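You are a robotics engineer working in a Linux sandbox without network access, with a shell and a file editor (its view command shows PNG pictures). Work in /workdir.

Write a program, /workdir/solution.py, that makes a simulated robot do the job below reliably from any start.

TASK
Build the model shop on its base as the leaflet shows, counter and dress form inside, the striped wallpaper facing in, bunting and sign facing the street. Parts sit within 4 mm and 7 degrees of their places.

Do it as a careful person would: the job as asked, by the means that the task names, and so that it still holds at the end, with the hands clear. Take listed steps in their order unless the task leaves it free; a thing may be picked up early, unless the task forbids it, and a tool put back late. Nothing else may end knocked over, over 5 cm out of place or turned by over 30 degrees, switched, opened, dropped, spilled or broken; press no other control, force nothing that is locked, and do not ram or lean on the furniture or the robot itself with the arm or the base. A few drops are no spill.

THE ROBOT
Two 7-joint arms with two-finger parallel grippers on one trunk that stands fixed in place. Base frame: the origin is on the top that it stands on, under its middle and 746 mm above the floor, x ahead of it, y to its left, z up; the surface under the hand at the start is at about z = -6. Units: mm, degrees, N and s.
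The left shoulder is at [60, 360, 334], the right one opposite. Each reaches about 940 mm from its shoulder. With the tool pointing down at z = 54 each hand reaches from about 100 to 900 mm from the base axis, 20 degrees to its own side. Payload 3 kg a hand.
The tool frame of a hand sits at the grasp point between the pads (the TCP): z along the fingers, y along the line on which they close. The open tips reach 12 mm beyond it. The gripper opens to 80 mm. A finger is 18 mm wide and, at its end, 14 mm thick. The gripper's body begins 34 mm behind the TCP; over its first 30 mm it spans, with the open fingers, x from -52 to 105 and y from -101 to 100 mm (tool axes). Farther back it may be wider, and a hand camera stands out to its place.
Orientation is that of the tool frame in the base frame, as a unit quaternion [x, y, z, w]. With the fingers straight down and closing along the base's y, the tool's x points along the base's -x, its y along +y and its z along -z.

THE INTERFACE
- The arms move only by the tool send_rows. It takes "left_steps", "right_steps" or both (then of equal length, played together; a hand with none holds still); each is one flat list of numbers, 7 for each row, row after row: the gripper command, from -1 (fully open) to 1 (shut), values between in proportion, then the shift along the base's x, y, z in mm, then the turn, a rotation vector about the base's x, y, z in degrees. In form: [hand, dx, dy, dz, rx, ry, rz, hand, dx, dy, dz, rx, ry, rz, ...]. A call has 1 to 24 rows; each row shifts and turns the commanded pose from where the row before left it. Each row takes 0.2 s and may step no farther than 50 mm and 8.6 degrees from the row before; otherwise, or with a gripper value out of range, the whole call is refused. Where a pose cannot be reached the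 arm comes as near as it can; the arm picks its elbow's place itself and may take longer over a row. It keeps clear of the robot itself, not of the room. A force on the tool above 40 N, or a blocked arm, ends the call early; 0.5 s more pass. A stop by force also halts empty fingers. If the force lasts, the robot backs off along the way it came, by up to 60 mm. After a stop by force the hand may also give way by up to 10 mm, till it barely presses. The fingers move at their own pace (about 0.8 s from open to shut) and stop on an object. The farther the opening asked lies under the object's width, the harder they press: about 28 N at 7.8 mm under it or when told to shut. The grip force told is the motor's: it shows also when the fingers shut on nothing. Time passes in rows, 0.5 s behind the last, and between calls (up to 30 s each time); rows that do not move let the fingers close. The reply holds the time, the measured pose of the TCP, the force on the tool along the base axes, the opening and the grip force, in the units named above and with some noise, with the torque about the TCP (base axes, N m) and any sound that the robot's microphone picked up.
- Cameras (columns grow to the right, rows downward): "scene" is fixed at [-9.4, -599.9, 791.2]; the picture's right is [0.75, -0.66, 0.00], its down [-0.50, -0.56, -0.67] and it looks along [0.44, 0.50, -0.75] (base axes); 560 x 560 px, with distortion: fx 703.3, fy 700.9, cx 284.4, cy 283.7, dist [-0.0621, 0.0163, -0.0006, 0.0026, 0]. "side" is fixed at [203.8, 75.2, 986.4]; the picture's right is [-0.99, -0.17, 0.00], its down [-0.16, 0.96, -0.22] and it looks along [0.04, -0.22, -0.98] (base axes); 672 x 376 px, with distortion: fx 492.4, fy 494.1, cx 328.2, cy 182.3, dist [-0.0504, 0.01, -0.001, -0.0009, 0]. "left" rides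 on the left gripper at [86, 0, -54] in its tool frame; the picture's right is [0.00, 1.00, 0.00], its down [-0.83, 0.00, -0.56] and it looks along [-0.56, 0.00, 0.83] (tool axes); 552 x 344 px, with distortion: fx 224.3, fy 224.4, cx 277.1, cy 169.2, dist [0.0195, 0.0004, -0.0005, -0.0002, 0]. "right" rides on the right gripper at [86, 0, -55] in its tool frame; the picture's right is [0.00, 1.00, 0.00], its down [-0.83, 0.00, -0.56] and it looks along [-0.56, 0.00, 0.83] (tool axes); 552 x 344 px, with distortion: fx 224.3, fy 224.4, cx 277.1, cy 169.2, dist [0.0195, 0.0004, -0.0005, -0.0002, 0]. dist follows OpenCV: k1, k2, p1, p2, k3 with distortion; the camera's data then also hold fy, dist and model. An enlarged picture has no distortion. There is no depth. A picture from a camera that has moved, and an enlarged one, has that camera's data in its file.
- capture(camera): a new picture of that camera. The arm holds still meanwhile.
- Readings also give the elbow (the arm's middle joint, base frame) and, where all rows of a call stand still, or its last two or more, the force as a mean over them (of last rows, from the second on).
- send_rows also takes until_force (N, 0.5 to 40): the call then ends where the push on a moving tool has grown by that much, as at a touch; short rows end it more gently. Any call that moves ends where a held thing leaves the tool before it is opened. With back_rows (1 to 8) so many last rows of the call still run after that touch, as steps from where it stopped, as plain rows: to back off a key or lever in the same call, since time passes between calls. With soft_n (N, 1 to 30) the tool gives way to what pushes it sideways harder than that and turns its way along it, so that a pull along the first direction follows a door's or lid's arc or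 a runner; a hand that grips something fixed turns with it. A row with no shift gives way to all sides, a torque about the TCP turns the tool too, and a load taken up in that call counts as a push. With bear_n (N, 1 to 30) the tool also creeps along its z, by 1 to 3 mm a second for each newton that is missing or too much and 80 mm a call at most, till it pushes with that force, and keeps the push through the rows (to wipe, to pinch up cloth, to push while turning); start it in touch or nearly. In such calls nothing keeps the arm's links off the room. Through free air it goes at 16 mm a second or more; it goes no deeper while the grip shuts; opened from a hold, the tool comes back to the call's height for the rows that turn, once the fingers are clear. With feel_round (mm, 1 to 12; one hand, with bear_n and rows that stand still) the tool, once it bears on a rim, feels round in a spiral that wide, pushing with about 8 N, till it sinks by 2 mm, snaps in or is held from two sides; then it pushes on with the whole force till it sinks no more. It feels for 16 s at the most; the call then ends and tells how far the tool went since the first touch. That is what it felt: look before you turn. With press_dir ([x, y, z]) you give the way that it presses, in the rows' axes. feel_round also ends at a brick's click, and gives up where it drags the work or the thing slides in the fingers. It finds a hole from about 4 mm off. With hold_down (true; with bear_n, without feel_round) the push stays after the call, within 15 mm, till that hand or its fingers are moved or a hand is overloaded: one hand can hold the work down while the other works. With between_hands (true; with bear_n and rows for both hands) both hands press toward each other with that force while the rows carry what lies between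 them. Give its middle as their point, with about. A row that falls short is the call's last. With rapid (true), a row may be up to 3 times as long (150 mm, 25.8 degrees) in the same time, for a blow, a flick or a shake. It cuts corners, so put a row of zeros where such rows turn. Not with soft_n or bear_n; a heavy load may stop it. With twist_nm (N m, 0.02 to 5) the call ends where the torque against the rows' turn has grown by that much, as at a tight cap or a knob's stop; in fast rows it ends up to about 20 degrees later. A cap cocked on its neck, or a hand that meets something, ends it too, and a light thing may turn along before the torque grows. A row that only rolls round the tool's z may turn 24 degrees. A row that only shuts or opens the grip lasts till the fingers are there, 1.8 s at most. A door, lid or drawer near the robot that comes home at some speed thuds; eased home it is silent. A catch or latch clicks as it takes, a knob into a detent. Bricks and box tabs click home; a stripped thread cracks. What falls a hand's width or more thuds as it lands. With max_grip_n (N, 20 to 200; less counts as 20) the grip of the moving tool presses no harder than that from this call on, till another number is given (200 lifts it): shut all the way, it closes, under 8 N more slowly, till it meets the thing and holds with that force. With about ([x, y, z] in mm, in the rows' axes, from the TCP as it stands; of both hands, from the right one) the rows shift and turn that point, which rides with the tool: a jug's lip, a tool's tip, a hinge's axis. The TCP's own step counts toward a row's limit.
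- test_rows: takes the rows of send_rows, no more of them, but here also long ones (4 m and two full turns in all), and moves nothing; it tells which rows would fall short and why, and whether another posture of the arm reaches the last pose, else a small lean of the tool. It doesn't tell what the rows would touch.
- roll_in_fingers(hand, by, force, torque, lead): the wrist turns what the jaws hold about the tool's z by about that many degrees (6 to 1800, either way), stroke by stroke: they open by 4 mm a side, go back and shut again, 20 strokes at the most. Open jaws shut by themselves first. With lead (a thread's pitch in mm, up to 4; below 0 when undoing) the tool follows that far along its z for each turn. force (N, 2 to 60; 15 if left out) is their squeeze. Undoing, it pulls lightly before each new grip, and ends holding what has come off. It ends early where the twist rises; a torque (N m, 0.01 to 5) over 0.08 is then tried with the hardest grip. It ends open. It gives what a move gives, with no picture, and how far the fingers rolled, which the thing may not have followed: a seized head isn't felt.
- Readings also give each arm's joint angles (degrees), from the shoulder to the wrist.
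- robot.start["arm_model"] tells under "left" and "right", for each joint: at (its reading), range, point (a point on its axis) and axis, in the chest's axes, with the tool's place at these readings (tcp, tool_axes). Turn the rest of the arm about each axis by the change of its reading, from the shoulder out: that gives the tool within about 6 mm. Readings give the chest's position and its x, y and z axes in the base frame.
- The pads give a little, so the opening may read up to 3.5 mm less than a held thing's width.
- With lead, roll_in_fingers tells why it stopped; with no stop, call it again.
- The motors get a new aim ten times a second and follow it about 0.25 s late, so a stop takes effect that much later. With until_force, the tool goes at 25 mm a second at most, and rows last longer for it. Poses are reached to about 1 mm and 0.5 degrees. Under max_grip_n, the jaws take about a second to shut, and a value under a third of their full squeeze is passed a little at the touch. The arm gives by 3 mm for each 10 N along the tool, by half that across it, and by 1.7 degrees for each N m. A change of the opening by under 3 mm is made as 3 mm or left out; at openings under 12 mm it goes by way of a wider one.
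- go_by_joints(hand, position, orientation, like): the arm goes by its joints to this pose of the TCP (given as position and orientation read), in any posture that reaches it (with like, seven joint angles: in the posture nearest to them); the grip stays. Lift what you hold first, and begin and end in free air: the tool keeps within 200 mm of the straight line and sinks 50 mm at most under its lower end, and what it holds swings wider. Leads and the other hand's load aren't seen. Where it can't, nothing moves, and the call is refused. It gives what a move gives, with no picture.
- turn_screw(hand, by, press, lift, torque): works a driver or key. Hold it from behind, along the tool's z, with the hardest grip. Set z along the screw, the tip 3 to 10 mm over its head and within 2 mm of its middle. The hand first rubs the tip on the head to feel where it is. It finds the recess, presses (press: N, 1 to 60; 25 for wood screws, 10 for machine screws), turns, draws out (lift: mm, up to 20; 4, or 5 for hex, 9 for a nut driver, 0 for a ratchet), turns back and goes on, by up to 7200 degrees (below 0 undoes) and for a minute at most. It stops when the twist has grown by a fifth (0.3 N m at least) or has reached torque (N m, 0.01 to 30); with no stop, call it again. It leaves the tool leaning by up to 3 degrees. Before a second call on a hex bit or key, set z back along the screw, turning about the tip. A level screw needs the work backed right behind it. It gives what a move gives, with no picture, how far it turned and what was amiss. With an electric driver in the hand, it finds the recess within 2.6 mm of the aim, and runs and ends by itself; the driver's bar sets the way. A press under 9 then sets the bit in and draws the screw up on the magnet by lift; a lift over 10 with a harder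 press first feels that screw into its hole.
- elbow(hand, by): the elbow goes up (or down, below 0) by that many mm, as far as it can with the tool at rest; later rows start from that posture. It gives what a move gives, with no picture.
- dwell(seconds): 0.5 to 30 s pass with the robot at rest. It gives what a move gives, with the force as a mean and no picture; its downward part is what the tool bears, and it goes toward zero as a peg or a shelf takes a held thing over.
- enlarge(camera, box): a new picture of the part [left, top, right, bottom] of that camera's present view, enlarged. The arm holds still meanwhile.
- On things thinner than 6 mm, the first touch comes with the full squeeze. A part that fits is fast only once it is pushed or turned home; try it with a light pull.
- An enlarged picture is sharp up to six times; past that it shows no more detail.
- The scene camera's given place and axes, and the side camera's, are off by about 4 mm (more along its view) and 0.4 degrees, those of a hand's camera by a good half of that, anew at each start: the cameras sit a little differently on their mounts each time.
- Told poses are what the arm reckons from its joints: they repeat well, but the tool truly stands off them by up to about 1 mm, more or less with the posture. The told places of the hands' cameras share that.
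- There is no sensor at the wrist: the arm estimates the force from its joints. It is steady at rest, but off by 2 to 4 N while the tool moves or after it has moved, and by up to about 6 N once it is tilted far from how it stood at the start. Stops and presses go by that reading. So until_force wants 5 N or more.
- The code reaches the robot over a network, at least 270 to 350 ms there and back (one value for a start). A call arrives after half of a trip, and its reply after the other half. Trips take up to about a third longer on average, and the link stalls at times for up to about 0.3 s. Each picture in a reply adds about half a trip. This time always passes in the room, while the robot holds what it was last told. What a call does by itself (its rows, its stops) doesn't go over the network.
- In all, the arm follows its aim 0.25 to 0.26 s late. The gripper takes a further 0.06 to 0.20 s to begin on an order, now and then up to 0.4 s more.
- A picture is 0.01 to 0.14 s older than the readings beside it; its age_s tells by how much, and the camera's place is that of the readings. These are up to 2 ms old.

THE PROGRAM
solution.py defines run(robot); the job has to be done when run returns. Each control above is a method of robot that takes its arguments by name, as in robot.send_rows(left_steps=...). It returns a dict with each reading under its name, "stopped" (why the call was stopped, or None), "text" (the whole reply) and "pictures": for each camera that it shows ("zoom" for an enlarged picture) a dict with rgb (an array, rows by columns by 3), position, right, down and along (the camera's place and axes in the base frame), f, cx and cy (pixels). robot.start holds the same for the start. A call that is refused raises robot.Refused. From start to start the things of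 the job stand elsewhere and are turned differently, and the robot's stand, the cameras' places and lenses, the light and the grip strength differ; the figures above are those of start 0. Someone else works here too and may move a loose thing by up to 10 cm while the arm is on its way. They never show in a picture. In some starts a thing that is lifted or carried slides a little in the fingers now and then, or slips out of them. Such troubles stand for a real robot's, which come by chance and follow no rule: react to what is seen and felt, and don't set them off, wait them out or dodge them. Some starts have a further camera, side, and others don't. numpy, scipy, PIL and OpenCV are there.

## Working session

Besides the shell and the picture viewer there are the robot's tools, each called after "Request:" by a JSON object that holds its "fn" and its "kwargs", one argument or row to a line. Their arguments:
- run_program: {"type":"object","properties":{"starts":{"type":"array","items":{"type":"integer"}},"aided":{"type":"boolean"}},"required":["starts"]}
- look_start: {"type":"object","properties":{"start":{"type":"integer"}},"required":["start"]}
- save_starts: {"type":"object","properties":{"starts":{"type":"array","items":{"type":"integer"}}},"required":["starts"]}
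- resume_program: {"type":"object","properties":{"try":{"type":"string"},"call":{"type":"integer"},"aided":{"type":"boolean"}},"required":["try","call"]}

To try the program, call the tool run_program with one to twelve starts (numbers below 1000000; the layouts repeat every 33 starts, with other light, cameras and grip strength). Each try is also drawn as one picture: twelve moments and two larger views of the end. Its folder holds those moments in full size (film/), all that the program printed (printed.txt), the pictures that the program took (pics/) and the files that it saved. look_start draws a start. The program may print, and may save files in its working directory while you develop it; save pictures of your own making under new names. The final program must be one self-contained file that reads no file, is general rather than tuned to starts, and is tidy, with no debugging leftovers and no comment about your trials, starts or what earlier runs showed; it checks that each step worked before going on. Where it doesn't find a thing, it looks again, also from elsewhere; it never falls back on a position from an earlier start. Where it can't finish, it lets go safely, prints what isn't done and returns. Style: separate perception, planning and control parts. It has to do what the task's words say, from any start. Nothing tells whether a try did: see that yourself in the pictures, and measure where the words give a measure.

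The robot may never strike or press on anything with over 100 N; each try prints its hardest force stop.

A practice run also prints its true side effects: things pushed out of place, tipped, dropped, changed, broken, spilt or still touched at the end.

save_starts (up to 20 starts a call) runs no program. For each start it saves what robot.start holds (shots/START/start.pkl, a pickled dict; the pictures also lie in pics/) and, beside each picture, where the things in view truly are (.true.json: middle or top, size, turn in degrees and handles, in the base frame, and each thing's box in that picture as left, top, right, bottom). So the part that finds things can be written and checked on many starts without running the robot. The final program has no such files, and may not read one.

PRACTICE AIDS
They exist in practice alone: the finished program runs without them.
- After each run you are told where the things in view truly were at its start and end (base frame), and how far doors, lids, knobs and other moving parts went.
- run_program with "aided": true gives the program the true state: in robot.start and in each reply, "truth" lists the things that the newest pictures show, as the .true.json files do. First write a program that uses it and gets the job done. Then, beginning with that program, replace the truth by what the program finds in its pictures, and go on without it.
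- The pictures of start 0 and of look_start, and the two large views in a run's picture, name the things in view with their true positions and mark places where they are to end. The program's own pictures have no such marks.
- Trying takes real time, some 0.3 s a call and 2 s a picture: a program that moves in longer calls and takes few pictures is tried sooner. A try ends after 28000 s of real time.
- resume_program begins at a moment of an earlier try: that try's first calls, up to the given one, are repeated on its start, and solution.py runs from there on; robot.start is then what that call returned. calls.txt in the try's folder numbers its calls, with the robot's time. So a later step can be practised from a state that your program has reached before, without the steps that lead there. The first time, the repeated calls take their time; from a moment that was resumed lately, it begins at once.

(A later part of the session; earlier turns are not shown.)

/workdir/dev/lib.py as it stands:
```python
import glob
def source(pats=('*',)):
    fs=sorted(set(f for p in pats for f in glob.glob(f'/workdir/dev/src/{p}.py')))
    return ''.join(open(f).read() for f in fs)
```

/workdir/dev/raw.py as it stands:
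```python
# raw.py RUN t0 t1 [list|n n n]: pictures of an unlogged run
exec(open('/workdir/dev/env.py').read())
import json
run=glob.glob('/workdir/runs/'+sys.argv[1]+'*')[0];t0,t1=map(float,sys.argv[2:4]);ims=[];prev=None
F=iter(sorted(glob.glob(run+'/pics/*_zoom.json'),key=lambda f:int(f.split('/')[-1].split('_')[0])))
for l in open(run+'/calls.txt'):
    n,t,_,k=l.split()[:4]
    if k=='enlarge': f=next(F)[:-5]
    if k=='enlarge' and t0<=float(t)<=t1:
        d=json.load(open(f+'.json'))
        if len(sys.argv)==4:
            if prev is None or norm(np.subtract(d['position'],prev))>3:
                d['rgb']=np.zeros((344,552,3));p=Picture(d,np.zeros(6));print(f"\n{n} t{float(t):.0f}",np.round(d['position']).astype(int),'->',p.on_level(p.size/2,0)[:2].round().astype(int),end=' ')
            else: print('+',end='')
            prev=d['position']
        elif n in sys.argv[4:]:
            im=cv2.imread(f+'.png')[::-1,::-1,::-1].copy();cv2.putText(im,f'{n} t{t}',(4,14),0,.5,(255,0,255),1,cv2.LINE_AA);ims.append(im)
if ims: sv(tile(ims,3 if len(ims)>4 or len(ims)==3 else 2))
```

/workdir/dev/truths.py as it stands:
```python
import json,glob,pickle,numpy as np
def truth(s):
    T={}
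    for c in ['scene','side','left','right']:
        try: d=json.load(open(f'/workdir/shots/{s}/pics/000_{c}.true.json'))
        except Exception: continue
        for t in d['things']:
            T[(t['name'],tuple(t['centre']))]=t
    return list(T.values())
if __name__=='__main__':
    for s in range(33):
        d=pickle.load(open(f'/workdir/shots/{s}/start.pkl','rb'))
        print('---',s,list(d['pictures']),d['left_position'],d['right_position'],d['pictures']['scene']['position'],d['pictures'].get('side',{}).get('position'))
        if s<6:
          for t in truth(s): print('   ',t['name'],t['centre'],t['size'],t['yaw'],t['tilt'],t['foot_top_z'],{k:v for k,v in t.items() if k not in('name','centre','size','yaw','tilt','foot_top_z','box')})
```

```bash
cd /workdir; cat dev/src/65_motion.py dev/src/20_world.py dev/src/60_rig.py; cat dev/b.sh; cat dev/lg.py
```

```text
# =============================================================================
# Control: moving through free space
# =============================================================================

EMPTY_WIDTH = 1.2


class Mover:
    """Moves the arms through the free space of the world."""

    def __init__(self, rig, world):
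        self.rig, self.world = rig, world

    def space(self, hand):
        world, part = self.world, self.world.held(hand)
        return Space(hand, world.clutter([part]) + world.floor(), self.rig.joints(OTHER[hand]),
                     hand_boxes(self.rig.width(hand)), part and part.box().moved(part.hold.pose))

    def check_load(self, hand):
        """Keep track of what the hand holds, and notice when it has left the fingers."""
        part = self.world.held(hand)
        if part:
            part.pose = self.rig.pose(hand) @ part.hold.pose
            if "left the tool" in self.rig.stop:
                self.rig.set_opening(hand, 0)
            if self.rig.width(hand) < EMPTY_WIDTH:
                part.hold, part.pose = None, pose(*part.middle[:2], self.world.table)
                raise Dropped(part)

    def go(self, hand, goal):
        """Take the arm to a posture along a free route."""
        for attempt in range(4):
            start = self.rig.joints(hand)
            if np.abs(start - goal).max() < 1:
                return
            route = self.space(hand).route(start, goal, attempt)
            if route is None:
                continue
            hops = []
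            for a, b in zip([start] + route, route):
                count = int(travel(a, b) * (attempt + 1) / 110) + 1
                hops += list(np.linspace(a, b, count + 1)[1:])
            if all(self.hop(hand, posture) for posture in hops):
                return
        raise OutOfReach(f"there is no free way for the {hand} arm")

    def hop(self, hand, posture):
        """A short move by the joints, taken back if the arm meets something; tells whether the robot took it on."""
        before = self.rig.joints(hand)
        if not self.rig.go(hand, posture):
            return False
        if self.world.held(hand) and ((at := self.rig.pose(hand)[:3, 3])[2] > 360 or not -620 < at[1] < 220 or not 40 < at[0] < 570): note("FAR", at.round())  #DBG
        self.check_load(hand)
        if self.rig.stop:
            self.rig.go(hand, before)
            raise OutOfReach(f"the {hand} arm has met something")
        return True

    def park(self, hand, rest=None, retreats=()):
        """Take an arm out of the other one's way.

        Where that one is too near, it first goes to one of the retreats, or at last to its own rest.
        """
        rest, other = RESTS[hand][0] if rest is None else rest, OTHER[hand]
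        if np.abs(self.rig.joints(hand) - rest).max() <= 15:
            return
        for retreat in (self.rig.joints(other), *retreats, RESTS[other][0]):
            with suppress(OutOfReach):
                self.go(other, retreat)
                self.go(hand, rest)
                return
        raise OutOfReach(f"the {hand} arm does not get out of the way")

    def rise(self, hand, z):
        now = self.rig.aim[hand]
        if now[2, 3] < z:
            self.rig.move(hand, shifted(now, (z - now[2, 3]) * UP))




# =============================================================================
# The world, as far as it is known
# =============================================================================

CARD_LEAN = 31.0
NEAREST_LEAFLET = 450.0
STRAY_HEIGHT = 18.0
CELL = 5
CELLS = np.moveaxis(np.mgrid[0:700:CELL, -750:450:CELL, 0:1][..., 0], 0, -1).astype(float)
ROBOT_FEET = Boxes.spanning((-100, 160, -460, -260, -20, 0), (-100, 160, 260, 460, -20, 0), (-55, 55, -55, 55, -20, 0))
COLUMNS = Boxes.spanning((-100, 115, -415, -305, 0, 400), (-100, 115, 305, 415, 0, 400), (-60, 20, -30, 30, 0, 400))
# The bounds within which the arms stay, short of the room's walls.
WALLS = Boxes.spanning((700, 900, -1500, 1500, -50, 1500), (150, 900, 500, 900, -50, 1500),
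                       (-1000, 150, 522, 900, -50, 1500), (-1000, -260, -1500, 1500, -50, 1500))
WORK_MIDDLE = np.array([350.0, -150.0])


def at_cells(values, points):
    """Of values for the CELLS, those under the points."""
    rows, columns = np.moveaxis(np.int32((points[..., :2] - CELLS[0, 0, :2]) / CELL + 0.5), -1, 0)
    return values[rows.clip(0, len(values) - 1), columns.clip(0, len(values.T) - 1)]


def backdrop(bands):
    """The leaflets, which lean back from their feet at (x, from y, to y), and the walls beyond."""
    boxes = WALLS
    for x, low, high in bands:
        boxes += Boxes.spanning((0, 200, low, high, -50, 315)).moved(pose(x, ry=CARD_LEAN))
    return boxes


def blocks(things):
    """Blocks for those of the things whose poses are known."""
    return sum((thing.box().moved(thing.pose) for thing in things if thing.pose is not None), Boxes.spanning())


@dataclass
class Goal:
    """A place for a part: in the frame of its support or, with none, on the bare table."""
    support: Thing
    place: np.ndarray
    turns: tuple
    entry: float = 0.0
    sidestep: float = 0.0

    def pose(self, turn=0.0):
        return (self.support.pose if self.support else np.eye(4)) @ self.place @ pose(rz=turn)


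class World:
    """What is known of the table and of the things on it.

    strays: blocks for low things that are not of the kit; suspects: blocks for where a missing thing may be.
    room: the bare table round each of the CELLS.
    """

    def __init__(self):
        self.table = -6.0
        self.backdrop = backdrop([(470, -1500, 1500)])
        self.strays = self.suspects = Boxes.spanning()
        self.room = np.full(CELLS.shape[:2], np.inf)
        self.base, self.rack = Thing("base", BASE), Thing("rack", RACK)
        self.parts = kit_parts()
        self.things = {thing.name: thing for thing in [self.base, self.rack, *self.parts]}

    @property
    def mapped(self):
        return np.isfinite(self.room[0, 0])

    def set_scale(self, scale):
        for thing in self.things.values():
            thing.scale = scale

    def seat(self, part):
        """Where the part belongs."""
        return Goal(self.things[part.support], pose(*np.multiply(part.seat, part.scale)), part.turns,
                    part.entry * part.scale, part.sidestep)

    def berth(self, part):
        return Goal(self.rack, pose(*np.multiply(part.berth, part.scale)),
                    part.turns if part.shape.round else (0, 180), part.entry * part.scale)

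    def sockets(self, part):
        goals = [self.seat(part)] + ([self.berth(part)] if part.berth else [])
        return [goal for goal in goals if goal.support.pose is not None]

    def seated_pose(self, part):
        return self.seat(part).pose(part.turns[0])

    def riders(self, thing):
        """The parts that stand in or on this thing."""
        near = [part for part in self.parts if part.carrier == thing.name]
        return near + [rider for part in near for rider in self.riders(part)]

    def board_under(self, thing):
        """The base, rack or roof that a thing stands in, or else the thing itself."""
        while isinstance(thing, Part) and thing.carrier and thing.shape is not ROOF:
            thing = self.things[thing.carrier]
        return thing

    def held(self, hand):
        return next((part for part in self.parts if part.hold and part.hold.hand == hand), None)

    def offset(self, rider, thing):
        """A rider's pose in the frame of the thing; until the rack is found, its riders are as they were packed."""
        if isinstance(thing, Part):
            return self.seat(rider).place
        return self.berth(rider).place if thing.pose is None else inverse(thing.pose) @ rider.pose

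    def move(self, thing, T):
        """Give a thing a new pose, and take its riders along."""
        for part in self.riders(thing):
            part.pose = T @ self.offset(part, thing)
        thing.pose = T

    def socket_at(self, part, T):
        """(name of the support, exact pose) of the socket in which a part at this pose stands, or None."""
        for goal in self.sockets(part):
            home = min(map(goal.pose, goal.turns), key=lambda home: norm(turn_between(home, T)))
            if norm((home - T)[:3, 3]) < 3 and norm(turn_between(home, T)[:3 - part.shape.round]) < 6:
                return goal.support.name, goal.pose() if part.shape.round else home
        return None

    def lodge(self, part, T):
        """Note that a part was seen at this pose: in one of its sockets, or loose."""
        part.carrier, T = self.socket_at(part, T) or (None, T)
        self.move(part, T)

    def imagined(self):
        """A copy in which things may be moved about."""
        return copy.deepcopy(self, {id(thing.shape): thing.shape for thing in self.things.values()})

    def suspect(self, thing, T):
        """Keep the hands off a place where a thing may stand with its riders."""
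        for member in [thing, *self.riders(thing)]:
            self.suspects += member.box().moved(T if member is thing else T @ self.offset(member, thing))

    def boards(self, without=None):
        return blocks(board for board in (self.base, self.rack) if board is not without)

    def blockers(self, thing):
        """What may hide this thing."""
        return blocks(part for part in self.parts if part is not thing) + self.boards(thing).moved(pose(z=-0.5))

    def floor(self):
        """What the finger tips may come close to."""
        return Boxes.spanning((-1000, 1000, -1500, 1500, self.table - 100, self.table)) + ROBOT_FEET + self.boards()

    def clutter(self, without=()):
        return self.backdrop + self.strays + self.suspects + blocks(part for part in self.parts if part not in without)

    def others(self, thing=None):
        """Blocks for all that is known of the kit, but for this thing and its riders."""
        own = [thing, *self.riders(thing)] if thing else []
        return blocks(other for other in self.things.values() if other not in own)

    def relief(self, thing):
        """For each of the CELLS, the height on which a thing would come to rest there."""
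        heights = np.full(CELLS.shape[:2], self.table)
        for corners in self.others(thing).corners().reshape(-1, 8, 3) if isinstance(thing, Part) else ():
            hull = cv2.convexHull(np.int32(np.round((corners - CELLS[0, 0]) / CELL))[:, 1::-1].copy())
            heights = np.maximum(heights, cv2.fillConvexPoly(heights.copy(), hull, corners[:, 2].max()))
        return heights

    def room_at(self, points):
        return at_cells(self.room, points)

    def room_round(self, thing):
        """The bare table round a thing as a whole."""
        corners = thing.corners()
        return self.room_at(np.linspace(corners[:, None], corners[None], 13)).min()

    def headroom(self, points):
        """How high the points stay over the low things that may lie beside the bare table."""
        return points[self.room_at(points) < 15, 2].min(initial=np.inf) - self.table - STRAY_HEIGHT

# =============================================================================
# Control: the robot's interface
# =============================================================================

class Trouble(Exception):
    """A step did not go as planned."""


class OutOfReach(Trouble):
    """The robot would not go where a plan wanted it."""


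class Lost(Trouble):
    """A thing is not where it was believed to be."""

    def __init__(self, thing):
        super().__init__(f"the {thing.name} is not where it was")
        self.thing = thing


class Dropped(Lost):
    """A part has slipped out of the fingers."""


class Blocked(Trouble):
    """A held part did not go home."""

    def __init__(self, part):
        super().__init__(f"the {part.name} does not go home")
        self.part = part


class Rig:
    """The robot's controls, in poses and postures. aim is the pose that each hand was last told."""

    def __init__(self, robot):
        self.robot, self.reply = robot, robot.start
        self.aim = {hand: self.pose(hand) for hand in OTHER}
        self.opening = {hand: 80.0 for hand in OTHER}
        self.mount = {hand: np.zeros(6) for hand in OTHER}
        self.lens = {hand: Picture(robot.start["pictures"][hand], self.mount[hand]) for hand in OTHER}
        self.camera_in_tool = {hand: inverse(self.aim[hand]) @ self.lens[hand].told for hand in OTHER}

    @property
    def stop(self):
        return self.reply.get("stopped") or ""

    def pose(self, hand):
        T = pose(*self.reply[hand + "_position"])
        T[:3, :3] = Rotation.from_quat(self.reply[hand + "_orientation"]).as_matrix()
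        return T

    def joints(self, hand):
        return np.array(self.reply[hand + "_joint angles"])

    def width(self, hand):
        return self.reply[hand + "_width"]

    def force(self, hand):
        return np.array(self.reply[hand + "_contact_force"])

    def body(self, hand):
        """Blocks that cover this arm with its hand, and the fixed parts of the robot."""
        links = BALL_LINK <= 6
        balls = np.c_[arm_balls(hand, self.joints(hand))[links], BALL_RADIUS[links]]
        cubes = Boxes.spanning(*[np.add.outer(ball[:3], (-ball[3], ball[3])) for ball in balls])
        return cubes + hand_boxes(self.width(hand)).moved(self.pose(hand)) + COLUMNS

    def call(self, control, **arguments):
        try:
            return getattr(self.robot, control)(**arguments)
        except self.robot.Refused as refusal:
            raise OutOfReach(f"the robot refuses {control}: {refusal}") from None

    def steps(self, hand, rows):
        return {hand + "_steps": [float(value) for row in rows for value in (1 - self.opening[hand] / 40, *row)]}

    def change_to(self, hand, T):
        return np.r_[(T - self.aim[hand])[:3, 3], turn_between(self.aim[hand], T)]

    def move(self, hand, T, step=30.0, touch=None, bear=None):
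        """Go straight to T in rows of this length. Tells whether it was stopped.

        touch is a force at which to stop, bear one with which to press down on the way.
        """
        options = {"until_force": touch} if touch else {"bear_n": bear, "press_dir": [0, 0, -1]} if bear else {}
        start, change = self.aim[hand], self.change_to(hand, T)
        count = int(max(norm(change[:3]) / step, norm(change[3:]) / min(8, step / 2))) + 1
        for done in range(0, count, 24):
            rows = self.steps(hand, [change / count] * min(24, count - done))
            self.reply = self.call("send_rows", **rows, **options)
            if self.stop:
                now = self.pose(hand)
                gone = change * (self.change_to(hand, now) @ change) / (change @ change + 1e-9)
                on_line = pose(*(start[:3, 3] + gone[:3]), *gone[3:]) @ shifted(start, -start[:3, 3])
                self.aim[hand] = on_line if "row's line" in self.stop else now
                return True
        self.aim[hand] = T if norm((T - self.pose(hand))[:3, 3]) < 6 else self.pose(hand)
        return False

    def follow(self, hand, poses, touch):
        """Go through the places of these poses, a row to each, and stop at that force. Tells whether it was stopped."""
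        start = self.aim[hand]
        places = np.array([start, *poses])[:, :3, 3]
        rows = np.pad(np.diff(places, axis=0), ((0, 0), (0, 3)))
        self.reply = self.call("send_rows", **self.steps(hand, rows), until_force=touch)
        self.aim[hand] = shifted(start, (self.pose(hand)[:3, 3] if self.stop else places[-1]) - places[0])
        return bool(self.stop)

    def require_reach(self, hand, T):
        rows = self.steps(hand, [self.change_to(hand, T) / 6] * 6)
        text = self.call("test_rows", **rows)["text"]
        if "fall short" in text:
            note("UNREACHED", text)  #DBG
            raise OutOfReach(f"the {hand} hand does not reach {T[:3, 3].round()}")

    def set_opening(self, hand, opening):
        """Move the fingers; gives the width at which they come to rest."""
        self.opening[hand] = float(np.clip(opening, 0, 80))
        self.reply = self.call("send_rows", **self.steps(hand, np.zeros((3, 6))))
        return self.width(hand)

    def go(self, hand, joints):
        """One move by the joints; tells whether the robot took it on."""
        T = tool_pose(hand, joints)
        try:
            self.reply = self.robot.go_by_joints(
                hand=hand, position=T[:3, 3].tolist(), like=joints.tolist(),
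                orientation=Rotation.from_matrix(T[:3, :3]).as_quat().tolist())
        except self.robot.Refused:
            return False
        self.aim[hand] = self.pose(hand) if self.stop else T
        return True

    def enlarge(self, hand, box):
        reply = self.call("enlarge", camera=hand, box=[int(round(edge)) for edge in box])
        picture = Picture(reply["pictures"]["zoom"], self.mount[hand])
        picture.tool = picture.told @ inverse(self.camera_in_tool[hand])
        picture.robot = finger_outline(self.width(hand)).moved(picture.tool) + self.body(OTHER[hand])
        return picture

    def look(self, hand, points=None, least=1.0, most=5.0):
        """A picture of the hand's camera round the points, enlarged by a factor between least and most."""
        lens = self.lens[hand]
        low, high = np.zeros(2), lens.size
        if points is not None:
            pixels = lens.pixels(apply(inverse(self.pose(hand) @ self.camera_in_tool[hand]), points))
            low, high = np.clip([pixels.min(0) - 5, pixels.max(0) + 5], 0, lens.size)
        half = lens.size / 2 * np.clip(((high - low) / lens.size).max(), 1 / most, 1 / least)
        ticks = [[(a + b) / 2] if b - a < 2.2 * h else np.linspace(a + h, b - h, int((b - a) / h / 1.92) + 1)
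                 for a, b, h in zip(low, high, half)]
        tiles = [self.enlarge(hand, (*(middle - half), *(middle + half)))
                 for middle in np.clip(list(itertools.product(*ticks)), half, lens.size - half)]
        return stitched(tiles) if len(tiles) > 1 else tiles[0]

cd /workdir;python3 dev/mk.py dev/tw.py $*; python3 dev/names.py
# compact log: one line per carry; only odd ones unless 'all'
import sys,re,glob
def ints(s): return ','.join(f'{float(x):.0f}' for x in s.split())
for f in sorted(glob.glob('/workdir/runs/'+sys.argv[1]+'/log.txt')):
    print('#',f.split('/')[-2]);line='';odd=False
    def flush():
        global line,odd
        if line and (odd or len(sys.argv)>2): print(line[:460])
        line='';odd=False
    for l in open(f):
        w=l.split()
        if len(w)<2: continue
        k=w[1];m=re.search(r'\[([^\]]*)\] tilt (\d+)',l);miss=f' ({ints(m[1])} t{m[2]})' if m and '!!!' in l else ''
        if k=='====': flush();line=w[0]+' '+re.sub(r'(\d+\.\d)\d+',r'\1',' '.join(w[2:])).replace(' to base','').replace(' lean ',' L').replace('.0 ',' ')+':';odd='rescue' in l or 'handover' in l
        elif k=='pushed': line+=f' p{float(w[4]):.0f}';odd|=line.count(' p')>3
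        elif k=='confirm':
            if 0<=float(w[-1])<.55: line+=f' c:{w[2][:4]}{float(w[-1]):.2f}';odd=True
        elif k=='fit':
            s=float(w[3].split('/')[0])
            if s<.45 or miss: line+=f' [{w[2][:7]} {w[3]}{miss}]';odd=True
        elif k=='sighted':
            a,b=map(float,re.findall(r' (\d\.\d+|0)(?= )',l[7:])[:2])
            if a<.8 or miss: line+=f' S:{w[2][:4]} {a:.2f}/{b:.2f}{miss}';odd=True
        elif k=='examined':
            a,b=map(float,re.findall(r' (\d+\.\d+)',l[7:])[:2]);line+=f' E:{w[2][:4]} {a:.2f} t{b:.0f}{miss}';odd|=a<.8 or bool(miss)
        elif k=='saved':
            if w[3] in('wide','all','close'): line+=f' {w[3][0]}{w[2]}'
        elif k=='inspected':
            if float(w[2])<.5: line+=f' i{float(w[2]):.2f}';odd|=float(w[2])<.42
        elif k=='aligned':
            if float(w[-1])<.6: line+=f' a{float(w[-1]):.2f}'
        elif k=='face': line+=f' f{float(w[-2])*float(w[-1]):+.2f}'
        elif k=='lift': line+=' ^'+w[0]
        elif k=='SAG': line+=' S'
        elif k in('calibrated','suspected'):
            if miss: line+=' CAL'+miss;odd=True
        elif k in('EXP','shut','END','GO','shares','centre'): pass
        elif k=='REPLY':
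            if 'left the tool' in l: line+=' DROP'+w[0];odd=True
            elif 'ound' in l or 'block' in l or 'above 40' in l or 'go_by' in l: line+=' {'+w[0]+re.sub(r'stopped in row \d+ \(\w+ hand\)','',' '.join(w[2:]))[:110]+'}';odd=True
        elif k=='REFUSED': line+=' REF'
        elif k=='TROUBLE': line+=' <'+' '.join(w[2:]).replace('the ','').replace('is not where it was','LOST')[:60]+'>';odd=True
        else: line+=' <'+re.sub(r'(\d+\.\d\d)\d+',r'\1',' '.join(w[1:]))[:90]+'>';odd=True
    flush()
```

```bash
cd /workdir; python3 dev/raw.py 073_start234 150 280; echo; python3 dev/raw.py 073_start234 230 280 99 101 103 111 112 114 117; grep -n "def sv" -A4 dev/env.py; ls -t tmp/*.png | head -2; nproc
```

```text
80 t161 [ 461 -215  210] -> [ 399 -345] 
82 t165 [ 332 -336  240] -> [ 410 -337] 
84 t169 [ 460 -458  210] -> [ 397 -328] 
88 t203 [461  68 306] -> [ 530 -130] 
90 t206 [ 393 -114  215] -> [ 541 -116] 
93 t213 [ 526 -117  256] -> [ 526 -117] 
99 t232 [ 242 -349  263] -> [ 169 -350] 
101 t234 [ 205 -354  162] -> [ 171 -350] 
103 t237 [ 191 -355  128] -> [ 172 -349] 
111 t250 [ 182 -173  263] -> [ 147 -180] +
114 t253 [234  47 264] -> [  84 -432] 
117 t260 [ 23 -56 327] -> [ 282 -271] 
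8:def sv(im,n='m'): cv2.imwrite(f'/workdir/tmp/{n}.png',np.ascontiguousarray(im[...,::-1]))
9-def tile(ims,cols):
10-    h=max(i.shape[0] for i in ims);w=max(i.shape[1] for i in ims);o=np.zeros((h*((len(ims)+cols-1)//cols),w*cols,3),np.uint8)
11-    for k,i in enumerate(ims): o[k//cols*h:k//cols*h+i.shape[0],k%cols*w:k%cols*w+i.shape[1]]=i
12-    return o
tmp/m.png
tmp/m1.png
2
```

View /workdir/tmp/m.png

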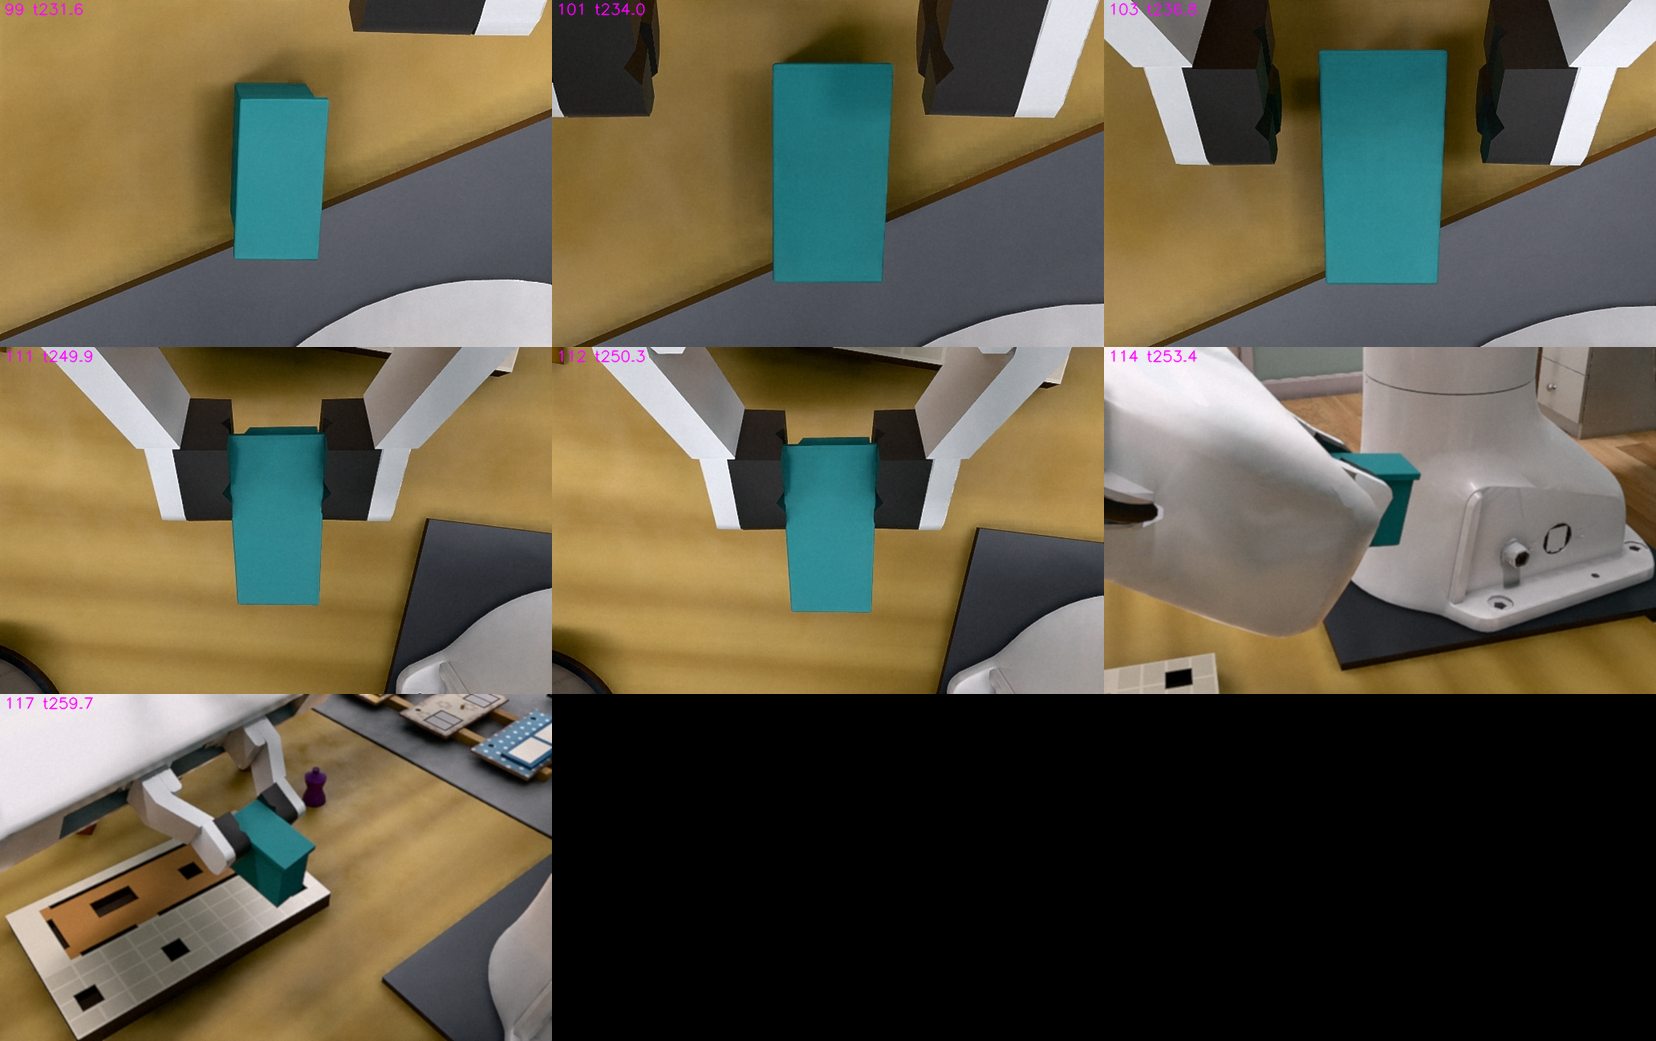

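```bash
cd /workdir; cat tmp/r231.py | head -40; cat dev/env.py | head -40; cat dev/src/45_space.py; sed -n 60,182p dev/src/10_kit.py
```

```text
exec(open('/workdir/dev/raw2.py').read())
note=lambda *a:None
R='069_start231'
W=World();W.set_scale(1.0);W.base.pose=pose(209,-181,9,rz=176);M={}
for hand,F in (('right',[48,51,54,56,58,60]),('left',[65,67,69,71,73,75])):
    P=rawpics(R,F)
    for p in P: p.robot=finger_outline(80).moved(p.tool)+COLUMNS
    fit,tw,m=fit_mount(W.base,P,[4,4,6,.1,.1,2,.03] if not M else [1,1,.5,.1,.1,.5,.003],0);M[hand]=m.copy();W.base.pose=tw.pose;W.set_scale(tw.scale);print(hand,fit.share,tw.scale,m)
s=W.base.scale;W.table=W.base.at(z=-14)[2,3]
W.move(W.rack,pose(480,95,W.table+14*s,rz=-78)@pose(0,-90*s,0))
p=rawpics(R,[178],M['left']);f=fit_standing(tw:=copy.copy(W.rack),p,W.blockers(W.rack),WIDE);print(f.share,f.values);W.move(W.rack,slid(W.rack.pose,*f.values[[0,1,5]]))
for n,(x,y,a) in {'roof':(458,-117,14),'chimney':(400,-410,180),'left pot':(320,-71,0),'middle pot':(369,-298,0),'counter':(185,16,-26),'stand':(351,-349,0),'dress form':(481,-227,0)}.items(): W.things[n].pose=pose(x,y,W.table,rz=a)
P=rawpics(R,[5,15],M['left'])+rawpics(R,[27,37],M['right'])
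for p in P: p.robot=finger_outline(80).moved(p.tool)+COLUMNS
map_table(W,P)
for n in ('counter','stand','dress form'): t=W.things[n];t.pose=W.seated_pose(t);t.carrier=t.support
W.things['long wall'].carrier=None
pickle.dump((state(W),M),open('/workdir/tmp/w231.pkl','wb'))
sv(plan_view(W))
import sys,time,pickle,glob,os;sys.path.insert(0,'/workdir/dev')
from lib import source
from truths import truth
exec(source());exec(open('/workdir/dev/tw.py').read())
HOOK=lambda *a:None
np.set_printoptions(suppress=True,linewidth=150,precision=2)
if os.path.exists("/workdir/tmp/m.png"): os.remove("/workdir/tmp/m.png")
def sv(im,n='m'): cv2.imwrite(f'/workdir/tmp/{n}.png',np.ascontiguousarray(im[...,::-1]))
def tile(ims,cols):
    h=max(i.shape[0] for i in ims);w=max(i.shape[1] for i in ims);o=np.zeros((h*((len(ims)+cols-1)//cols),w*cols,3),np.uint8)
    for k,i in enumerate(ims): o[k//cols*h:k//cols*h+i.shape[0],k%cols*w:k%cols*w+i.shape[1]]=i
    return o
def plan_view(W,extra=(),k=.75):
    im=np.full((int(1200*k),int(750*k),3),255,np.uint8);uv=lambda P:np.int32(np.c_[P[:,0],450-P[:,1]]*k)
    m=cv2.resize(np.uint8(W.room.T[::-1]<=0),(int(700*k),int(1200*k)),interpolation=0)>0;im[:,:m.shape[1]][m]=(225,225,225)
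    def bx(B,c,t=1):
        for i in range(len(B.poses)): cv2.polylines(im,[cv2.convexHull(uv(B[i:i+1].corners()))],True,c,t)
    bx(W.backdrop.moved(pose(26)),(200,120,0));bx(W.strays,(255,0,0));bx(COLUMNS,(0,0,0));bx(blocks(W.things.values()),(0,0,255))
    for e in extra: bx(e,(0,160,0))
    for t in W.parts:
        if t.loose: cv2.putText(im,t.name[:5],tuple(map(int,uv(t.middle[None])[0]+(8,0))),0,.35,(160,0,160))
    return im[int(130*k):int(1120*k)]
def last(run,kind=None):
    for f in sorted(glob.glob(f'/workdir/runs/{run}/look*.pkl'),key=lambda f:-int(f.split('look')[1][:-4])):
        r=look(f)
        if kind in(None,r[3]['kind']): LOG['truth']=r[3]['truth'];return r
# =============================================================================
# Planning: free space
# =============================================================================

OTHER = {"left": "right", "right": "left"}
CAMERA_TILT = 34.2
CAMERA_IN_TOOL = np.array([86.0, 0.0, -54.5])
CAMERA_POSE = pose(*CAMERA_IN_TOOL, ry=-CAMERA_TILT)
HAND_BODY = (Boxes.spanning((-21, 21, -95, 95, -45, -34), (-21, 21, -102, 102, -112, -45),
                            (-45, 45, -45, 45, -150, -100), (-37, 37, -89, 89, -142, -100),
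                            (-52, -20, -17, 17, -84, -46), (20, 80, -8, 8, -100, -68))
             + Boxes.spanning((-14, 12, -17, 17, -25, 1)).moved(CAMERA_POSE))
FINGER_BLOCKS = 8
MOVING_BALLS = (BALL_LINK >= 2) & (BALL_LINK <= 6)
EASY_POSTURE = np.array([0.0, 0.0, 0.0, 120.0, 0.0, 60.0, -45.0])
JOINT_WEIGHT = np.array([1.5, 2.0, 1.2, 1.2, 0.7, 0.7, 0.3])
# Postures in which an arm waits, turned away from the work, while the other one moves.
RESTS = {"left": np.array([[0, -38, 0, 142, 0, 76, -45]], float),
         "right": np.array([[-41, -28, -19, 138, -9, 69, -9], [-79, -25, 0, 137, 0, 68, -35],
                            [0, -45, -50, 136, -33, 79, 12]], float)}


def hand_boxes(opening, spare=0.0):
    """The hand in its tool frame: first the fingers, which also cover the spare opening, then the body."""
    inner, outer = opening / 2, min(opening + spare, 80) / 2
    fingers = [(-half, half, side * inner, side * (outer + thick), z0, z1) for side in (-1, 1)
               for half, thick, z0, z1 in ((9.2, 14.5, -7, 10), (7, 14.5, 9, 12.3), (10.5, 21, -19, -7),
                                           (10.5, 27, -35, -19))]
    return Boxes.spanning(*fingers) + HAND_BODY


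def tool_frame(heading, lean=0.0):
    """The fingers point down and then lean toward the heading, which is where the camera looks."""
    return pose(rz=heading) @ pose(ry=180 - lean)


def strain(joints):
    """How awkward postures are: far from the easy one, or near the end of a joint's travel."""
    room = np.minimum(joints - JOINT_LOW - (0, 0, 0, 25, 0, 0, 0), JOINT_HIGH - (0, 0, 0, -8, 0, 25, 0) - joints)
    return ((np.maximum(25 - room, 0) / 10) ** 2).sum(-1) + (((joints - EASY_POSTURE) / 100) ** 2) @ JOINT_WEIGHT / 2


def harshness(joints):
    """The price of pressing down in postures; it bars those in which a millimetre too far would be a blow."""
    return (np.maximum(300 - leverage(joints), 0) / 25) ** 2


def travel(a, b):
    return norm((np.asarray(a) - b) * JOINT_WEIGHT)


def ball_gap(centres, radii, others, other_radii):
    squares = (dot(centres, centres)[..., None] + dot(others, others)[..., None, :]
               - 2 * centres @ others.swapaxes(-1, -2))
    return (np.sqrt(np.maximum(squares, 0)) - radii[:, None] - other_radii).min((-1, -2))


def tool_gap(obstacles, tool, T):
    """Distance from the blocks of a tool to the obstacles, for any array of its poses."""
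    poses = T[..., None, :, :] @ tool.poses
    halves = np.broadcast_to(tool.halves, poses.shape[:-2] + (3,))
    return obstacles.gaps(poses.reshape(-1, 4, 4), halves.reshape(-1, 3)).reshape(poses.shape[:-2]).min(-1)


def seen_from(T, points):
    return (points - T[..., None, :3, 3]) @ T[..., :3, :3]


def keep_off_gap(tool, T):
    return (tool.distances(seen_from(T, KEEP_OFF[:, :3])).min(-1) - KEEP_OFF[:, 3]).min(-1)


class Space:
    """The free space of one arm while the other stands still. bare and load are blocks in the tool frame."""

    def __init__(self, hand, obstacles, other_joints, bare, load=None):
        self.hand, self.obstacles, self.bare, self.load = hand, obstacles, bare, load
        self.other = arm_balls(OTHER[hand], other_joints)

    def arm_gap(self, joints):
        """Room that postures leave beyond the margins to the robot itself and to the things."""
        balls = arm_balls(self.hand, joints)
        outer, inner = BALL_LINK >= 5, (BALL_LINK == 1) | (BALL_LINK == 2)
        free, links = balls[..., BALL_LINK >= 2, :], balls[..., MOVING_BALLS, :]
        radii = BALL_RADIUS[BALL_LINK >= 2]
        return np.min([
            ball_gap(balls[..., outer, :], BALL_RADIUS[outer], balls[..., inner, :], BALL_RADIUS[inner]) - 22,
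            ball_gap(free, radii, self.other[BALL_LINK > 0], BALL_RADIUS[BALL_LINK > 0]) - 24,
            ball_gap(free, radii, POST_BALLS[:, :3], POST_BALLS[:, 3]) - 12,
            3 * keep_off_gap(self.bare, tool_pose(self.hand, joints)),
            (self.obstacles.distances(links).min(-1) - BALL_RADIUS[MOVING_BALLS]).min(-1) - 25], 0)

    def gap(self, joints, margin=25.0):
        """The same for the arm together with its hand and load."""
        T = tool_pose(self.hand, joints)
        gaps = [self.arm_gap(joints), tool_gap(self.obstacles, self.bare, T) - margin]
        if self.load:
            robot = np.concatenate([self.other, POST_BALLS[:, :3]])
            radii = np.concatenate([BALL_RADIUS, POST_BALLS[:, 3]])
            gaps += [(self.load.distances(seen_from(T, robot))[..., 0] - radii).min(-1) - margin,
                     tool_gap(self.obstacles + COLUMNS, self.load, T) - margin]
        return np.min(gaps, 0)

    def best_posture(self, poses, near=None, pressing=0.0):
        """(cost, posture at the first pose) to run through the poses in straight lines, or None.

        pressing: how likely the hand is to press on something at the lowest of them.
        """
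        chain = starts = postures(self.hand, poses[0])
        costs, lowest = np.zeros(len(starts)), min(T[2, 3] for T in poses)
        for T in poses:
            if not len(starts) or not len(options := postures(self.hand, T)):
                return None
            steps = travel(chain[:, None], options)
            chain = options[steps.argmin(1)]
            costs = np.maximum(costs, strain(chain) + (T[2, 3] < lowest + 1 and pressing * harshness(chain)))
            keep = (steps.min(1) < 75) & (costs < 9)
            starts, chain, costs = starts[keep], chain[keep], costs[keep]
            gaps = self.arm_gap(chain)
            costs = np.maximum(costs, strain(chain) + (np.maximum(25 - gaps, 0) / 15) ** 2)
            starts, chain, costs = starts[gaps > 0], chain[gaps > 0], costs[gaps > 0]
        if not len(starts):
            return None
        if near is not None:
            costs = costs + travel(starts, near) / 500
        return costs.min(), starts[costs.argmin()]

    def route(self, start, goal, seed=0):
        """Postures that lead from start to goal in straight joint moves, or None; a load is kept near the work."""
        least = min(0.0, self.gap(np.array([start, goal])).min() - 1)

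        def passes(a, b):
            return self.gap(np.linspace(a, b, int(travel(a, b) / 4) + 2)).min() >= least

        if passes(start, goal):
            return [goal]
        random = np.random.default_rng(seed)
        reached = [[], []]
        for spread in (15, 25, 40, 40, 60, 60):
            vias = start + random.uniform(size=(150, 1)) * (goal - start) + random.normal(0, spread, (150, 7))
            vias = np.clip(vias, JOINT_LOW + 25, JOINT_HIGH - 15)
            places = tool_pose(self.hand, vias)[:, :3, 3]
            detours = travel(vias, start) + travel(vias, goal) + bool(self.load) * norm(places - (*WORK_MIDDLE, 0))
            free = (self.gap(vias) > 10) & (places[:, 0] > -50) & (places[:, 2] > 180)
            for via in vias[free][np.argsort(detours[free])][:25]:
                ends = [passes(start, via), passes(via, goal)]
                if all(ends):
                    return [via, goal]
                if any(ends):
                    reached[ends.index(True)].append(via)
        for a, b in sorted(itertools.product(*reached), key=lambda pair: travel(*pair))[:100]:
            if passes(a, b):
                return [a, b, goal]
        return None



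    def at(self, x=0.0, y=0.0, z=0.0, yaw=0.0):
        """Pose of a place that is given in this thing's nominal measures."""
        return self.pose @ pose(*np.multiply((x, y, z), self.scale), rz=yaw)

    def box(self, rings=None):
        """A block round the thing, or round so many of its lowest rings."""
        hx, hy, top = self.shape.profile[:rings].max(0)
        return Boxes.spanning(self.scale * np.array([-hx, hx, -hy, hy, self.shape.bottom, top]))

    @property
    def middle(self):
        return apply(self.pose, self.box().poses[0, :3, 3])

    @property
    def tilt(self):
        return angle_between(self.pose[:3, 2], UP)

    @property
    def heading(self):
        """The direction on the table of its length or, where it lies, of its upright."""
        return yaw_of(self.pose @ pose(ry=-90 * (45 < self.tilt < 135)))

    def corners(self, spare=0.0):
        return self.box().moved(self.pose).corners(spare)

    @property
    def placed(self):
        return False

    def vertices(self):
        return apply(self.pose, self.shape.rings.reshape(-1, 3) * self.scale)


@dataclass
class Hold:
    """How a part is held.

    pose: its pose in the tool frame, which began as first; taken: its pose on the table before it was taken up.
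    setbacks: how often it has failed to go home from this hold.
    """
    hand: str
    pose: np.ndarray
    width: float
    taken: np.ndarray = None
    setbacks: int = 0

    def __post_init__(self):
        self.first = self.pose


@dataclass(eq=False)
class Part(Thing):
    """A part of the shop.

    seat: x, y and z of its foot on the thing named in support.
    entry: how deep it goes into that thing, or over it.
    turns: the turns about its upright at which it is seated rightly.
    berth: x, y and z of its foot in the rack, if it has a place there.
    sidestep: how far beside its seat, along y, it comes down past its neighbours.
    pads: (x, z, closing direction, width) of the places where the fingers may take it.
    printed: the side, along y, on which a panel bears its stripes, bunting or letters.
    carrier: the name of the thing that it stands in now.
    fumbles: how often the fingers have failed to take it up where it fell.
    """
    support: str = "base"
    seat: tuple = ()
    entry: float = HOLE_DEPTH
    turns: tuple = (0,)
    berth: tuple = None
    sidestep: float = 0.0
    pads: tuple = ()
    printed: int = 0
    carrier: str = None
    hold: Hold = None
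    fumbles: int = 0

    def __post_init__(self):
        if self.berth and self.pose is None:
            self.carrier = "rack"

    @property
    def placed(self):
        return self.carrier == self.support

    @property
    def loose(self):
        return self.pose is not None and not self.hold and not self.carrier

    @property
    def lies_flat(self):
        return self.shape.flat and abs(self.pose[2, 1]) > 0.99


def kit_parts():
    """The parts in the order of the leaflet's steps."""
    def wall(name, shape, seat, turn, berth, offsets=(0,), z=0.0, **more):
        return Part(name, shape, seat=(*seat, z - TAB), entry=TAB, turns=(turn,), berth=(*berth, -TAB),
                    pads=[(offset, shape.top - 14, 90, 4) for offset in offsets], **more)

    def turned(name, shape, seat, height, width, **more):
        return Part(name, shape, seat=seat, turns=tuple(range(0, 360, 15)),
                    pads=[(0, height, direction, width) for direction in range(0, 180, 15)], **more)

    return [
        Part("counter", COUNTER, seat=(-30, 26, -HOLE_DEPTH), turns=(0, 180),
             pads=[(0, 26, 90, 18), (0, 26, 0, 34), (10, 26, 90, 18), (-10, 26, 90, 18)]),
        turned("stand", STAND, (28, 20, -HOLE_DEPTH), 21, 14),
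        turned("dress form", FORM, (0, 0, 30), 25, 18, support="stand", entry=13.5),
        wall("long wall", panel(150, 136), (0, 47), 0, (0, 90), (0, -25, 25), printed=-1),
        wall("left wall", panel(44, 30), (-73, 22), -90, (-45, -45), (0, -10, 10), sidestep=-4, printed=1),
        wall("right wall", panel(44, 30), (73, 22), 90, (45, 0), (0, -10, 10), sidestep=-4, printed=1),
        wall("window", panel(94, 80), (28, -3), 0, (0, 45), (0, -24, 24), sidestep=-4, printed=-1),
        wall("gate", panel(54, 40), (-48, -3), 0, (-40, 0), (0, -14, 14), sidestep=-5, printed=1),
        Part("roof", ROOF, seat=(0, 22, WALL_HEIGHT - 5), entry=5, pads=[(x, 14, 90, 58) for x in (0, -20, 20)]),
        Part("chimney", CHIMNEY, support="roof", seat=(55, 10, ROOF.top - HOLE_DEPTH), turns=(0, 90, 180, 270),
             pads=[(0, 27, 0, 16), (0, 27, 90, 16)]),
        wall("sign", panel(64, 50, 24), (-12, -16), 0, (-35, -90), (0, -18, 18), ROOF.top, support="roof", printed=-1),
        turned("lamp", LAMP, (78, -38, -HOLE_DEPTH), 78, 16, berth=(45, -90, -HOLE_DEPTH)),
        turned("left pot", POT, (-78, -36, -HOLE_DEPTH), 23.5, 18),
        turned("middle pot", POT, (-18, -36, -HOLE_DEPTH), 23.5, 18),
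    ]
```

```bash
cd /workdir; python3 dev/raw.py 073_start234 0 150 | tr '\n' ';'; echo; cat dev/src/36_table.py | sed -n 1,95p
```

```text
;5 t8 [301  71 428] -> [  95 -262] ++++++++;15 t15 [ 331 -169  428] -> [ 123 -502] ++++++++;27 t27 [ 379 -331  430] -> [ 171 -667] ++++++++;37 t34 [ 269 -591  430] -> [ -40 -837] ++++++++;48 t68 [ 333 -139  160] -> [ 298 -165] ;51 t74 [406 -67 241] -> [ 301 -164] ;53 t80 [ 270 -174  300] -> [ 288 -182] ;55 t83 [ 223 -205  177] -> [ 276 -182] ;57 t85 [ 290 -194  170] -> [ 287 -186] ;59 t90 [ 411 -303  138] -> [ 313 -216] ;64 t102 [ 332 -144  160] -> [ 295 -169] ;66 t104 [290 -24 241] -> [ 291 -169] ;68 t107 [ 269 -176  300] -> [ 287 -184] ;70 t110 [ 178 -223  149] -> [ 264 -186] ;73 t118 [ 288 -196  170] -> [ 286 -188] ;75 t121 [ 374 -271  183] -> [ 303 -209] 

# =============================================================================
# Perception: the table
# =============================================================================

CENTRAL = norm(CELLS[..., :2] - WORK_MIDDLE) < 220
KNOT = 0.028


def seen_cells(view, level):
    """The pixels of the CELLS in a picture, which of the cells it shows, and which of those are free of edges."""
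    pixels = view.picture.project(CELLS + level * UP)
    edges = view.picture.sample(view.field(2.0), pixels)
    shown = view.picture.inside(pixels) & (edges[..., 2] > 0.99)
    return pixels, shown, shown & (norm(edges[..., :2]) < 0.2)


def covered_cells(evidence, level):
    """Which of the CELLS show something else than the bare wooden top, in all pictures that show them.

    Edges alone may be the wood's grain, and count only where they join a patch of another colour.
    """
    seen = wooden = bare = False
    for view in evidence:
        pixels, shown, smooth = seen_cells(view, level)
        shade = np.log(view.picture.sample(view.picture.smooth_light(), pixels) + 0.01)
        tint = shade - shade.mean(-1, keepdims=True)
        wood = np.median(tint[shown & CENTRAL], 0)
        depth = tint @ wood / (wood @ wood)
        alike = shown & (depth > 0.55) & (depth < 1.7) & (unit(tint) @ unit(wood) > 0.94)
        seen, wooden, bare = seen | shown, wooden | alike, bare | alike & smooth
    covered = ndimage.grey_closing(ndimage.grey_opening(np.uint8(seen & ~bare), 2), 3)
    covered = ndimage.binary_propagation(ndimage.grey_opening(np.uint8(seen & ~wooden), 2), mask=covered)
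    covered = covered[tuple(ndimage.distance_transform_edt(~seen, return_distances=False, return_indices=True))]
    pieces = ndimage.label(1 - ndimage.grey_closing(np.uint8(covered), 3))[0]
    return pieces != np.bincount(pieces[pieces > 0]).argmax()


def next_top(evidence, level, covered):
    """Which of the covered CELLS show the plain top of the next table, from the near side up to an edge."""
    _, shown, smooth = map(np.array, zip(*(seen_cells(view, level) for view in evidence)))
    plain = ndimage.binary_opening(covered & shown.any(0) & (smooth == shown).all(0), np.ones((2, 2)))
    return ndimage.binary_propagation(plain & (CELLS[..., 0] < NEAREST_LEAFLET - 50), mask=plain)


def knottiness(view):
    """For each pixel, by what share the light changes over a mm, in the direction in which it changes least."""
    slopes = [down - 1j * right for down, right in view.picture.slopes()]
    directed, total = sum(slope ** 2 for slope in slopes), sum(np.abs(slope) ** 2 for slope in slopes)
    field = np.dstack([directed.real, directed.imag, total]).astype(np.float32) * view.open[..., None] / 3
    field = cv2.GaussianBlur(field, (0, 0), 3 * view.density)
    return np.sqrt(np.maximum(field[..., 2] - norm(field[..., :2]), 0)) * np.float32(view.density)


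def knotted_cells(evidence, level):
    """Which of the CELLS show edges in all directions, as small things do even if they have the wood's colour."""
    knots = np.inf
    for view in evidence:
        picture = view.picture
        pixels = picture.project(CELLS + (level + 5) * UP)
        shown = picture.inside(pixels) & (picture.sample(view.open, pixels) > 0.99)
        knotty = picture.sample(knottiness(view), pixels)
        knots = np.minimum(knots, np.where(shown, knotty - np.median(knotty[shown & CENTRAL]), np.inf))
    knots[np.isinf(knots)] = 0
    return ndimage.binary_fill_holes(ndimage.binary_dilation(knots > 3 * KNOT, iterations=5, mask=knots > KNOT))


def stray_blocks(covered, level):
    """Blocks for the things that stand by themselves on the bare top."""
    islands = [CELLS[island] for island in ndimage.find_objects(ndimage.label(covered)[0])]
    return Boxes.spanning(*[(*cells[[0, -1], 0, 0], *cells[0, [0, -1], 1], level, level + STRAY_HEIGHT)
                            for cells in islands if 2 < min(cells.shape[:2]) and max(cells.shape[:2]) < 20])


def leaflet_bands(covered):
    """(x of the foot, from y, to y) of what stands along the far side of the table."""
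    xs, ys = CELLS[:, 0, 0], CELLS[0, :, 1]
    feet = np.where(covered, 0, xs[:, None]).max(0).clip(NEAREST_LEAFLET, 640)
    feet = (ndimage.median_filter(feet, 11).reshape(-1, 6).min(1) + 10) // 10 * 10
    runs = [(x, [y for _, y in run]) for x, run in itertools.groupby(zip(feet.repeat(6), ys), first)]
    beyond = [(NEAREST_LEAFLET, -1500, ys[0]), (NEAREST_LEAFLET, ys[-1], 1500)]
    return [(x, run[0], run[-1] + CELL) for x, run in runs] + beyond


def map_table(world, pictures):
    """Note what stands on the table beside the kit."""
    known = world.others() + ROBOT_FEET
    known = Boxes(known.poses, known.halves + 3)
    evidence = [Evidence(picture, world.table, known) for picture in pictures]
    covered = covered_cells(evidence, world.table)
    knotted = ndimage.grey_opening(np.uint8(knotted_cells(evidence, world.table) & ~covered), 2) > 0
    world.backdrop = backdrop(leaflet_bands(covered & ~next_top(evidence, world.table, covered)))
    world.strays = stray_blocks(covered, world.table) + stray_blocks(knotted, world.table)
    world.room = ndimage.distance_transform_edt(~covered & ~knotted) * CELL
```

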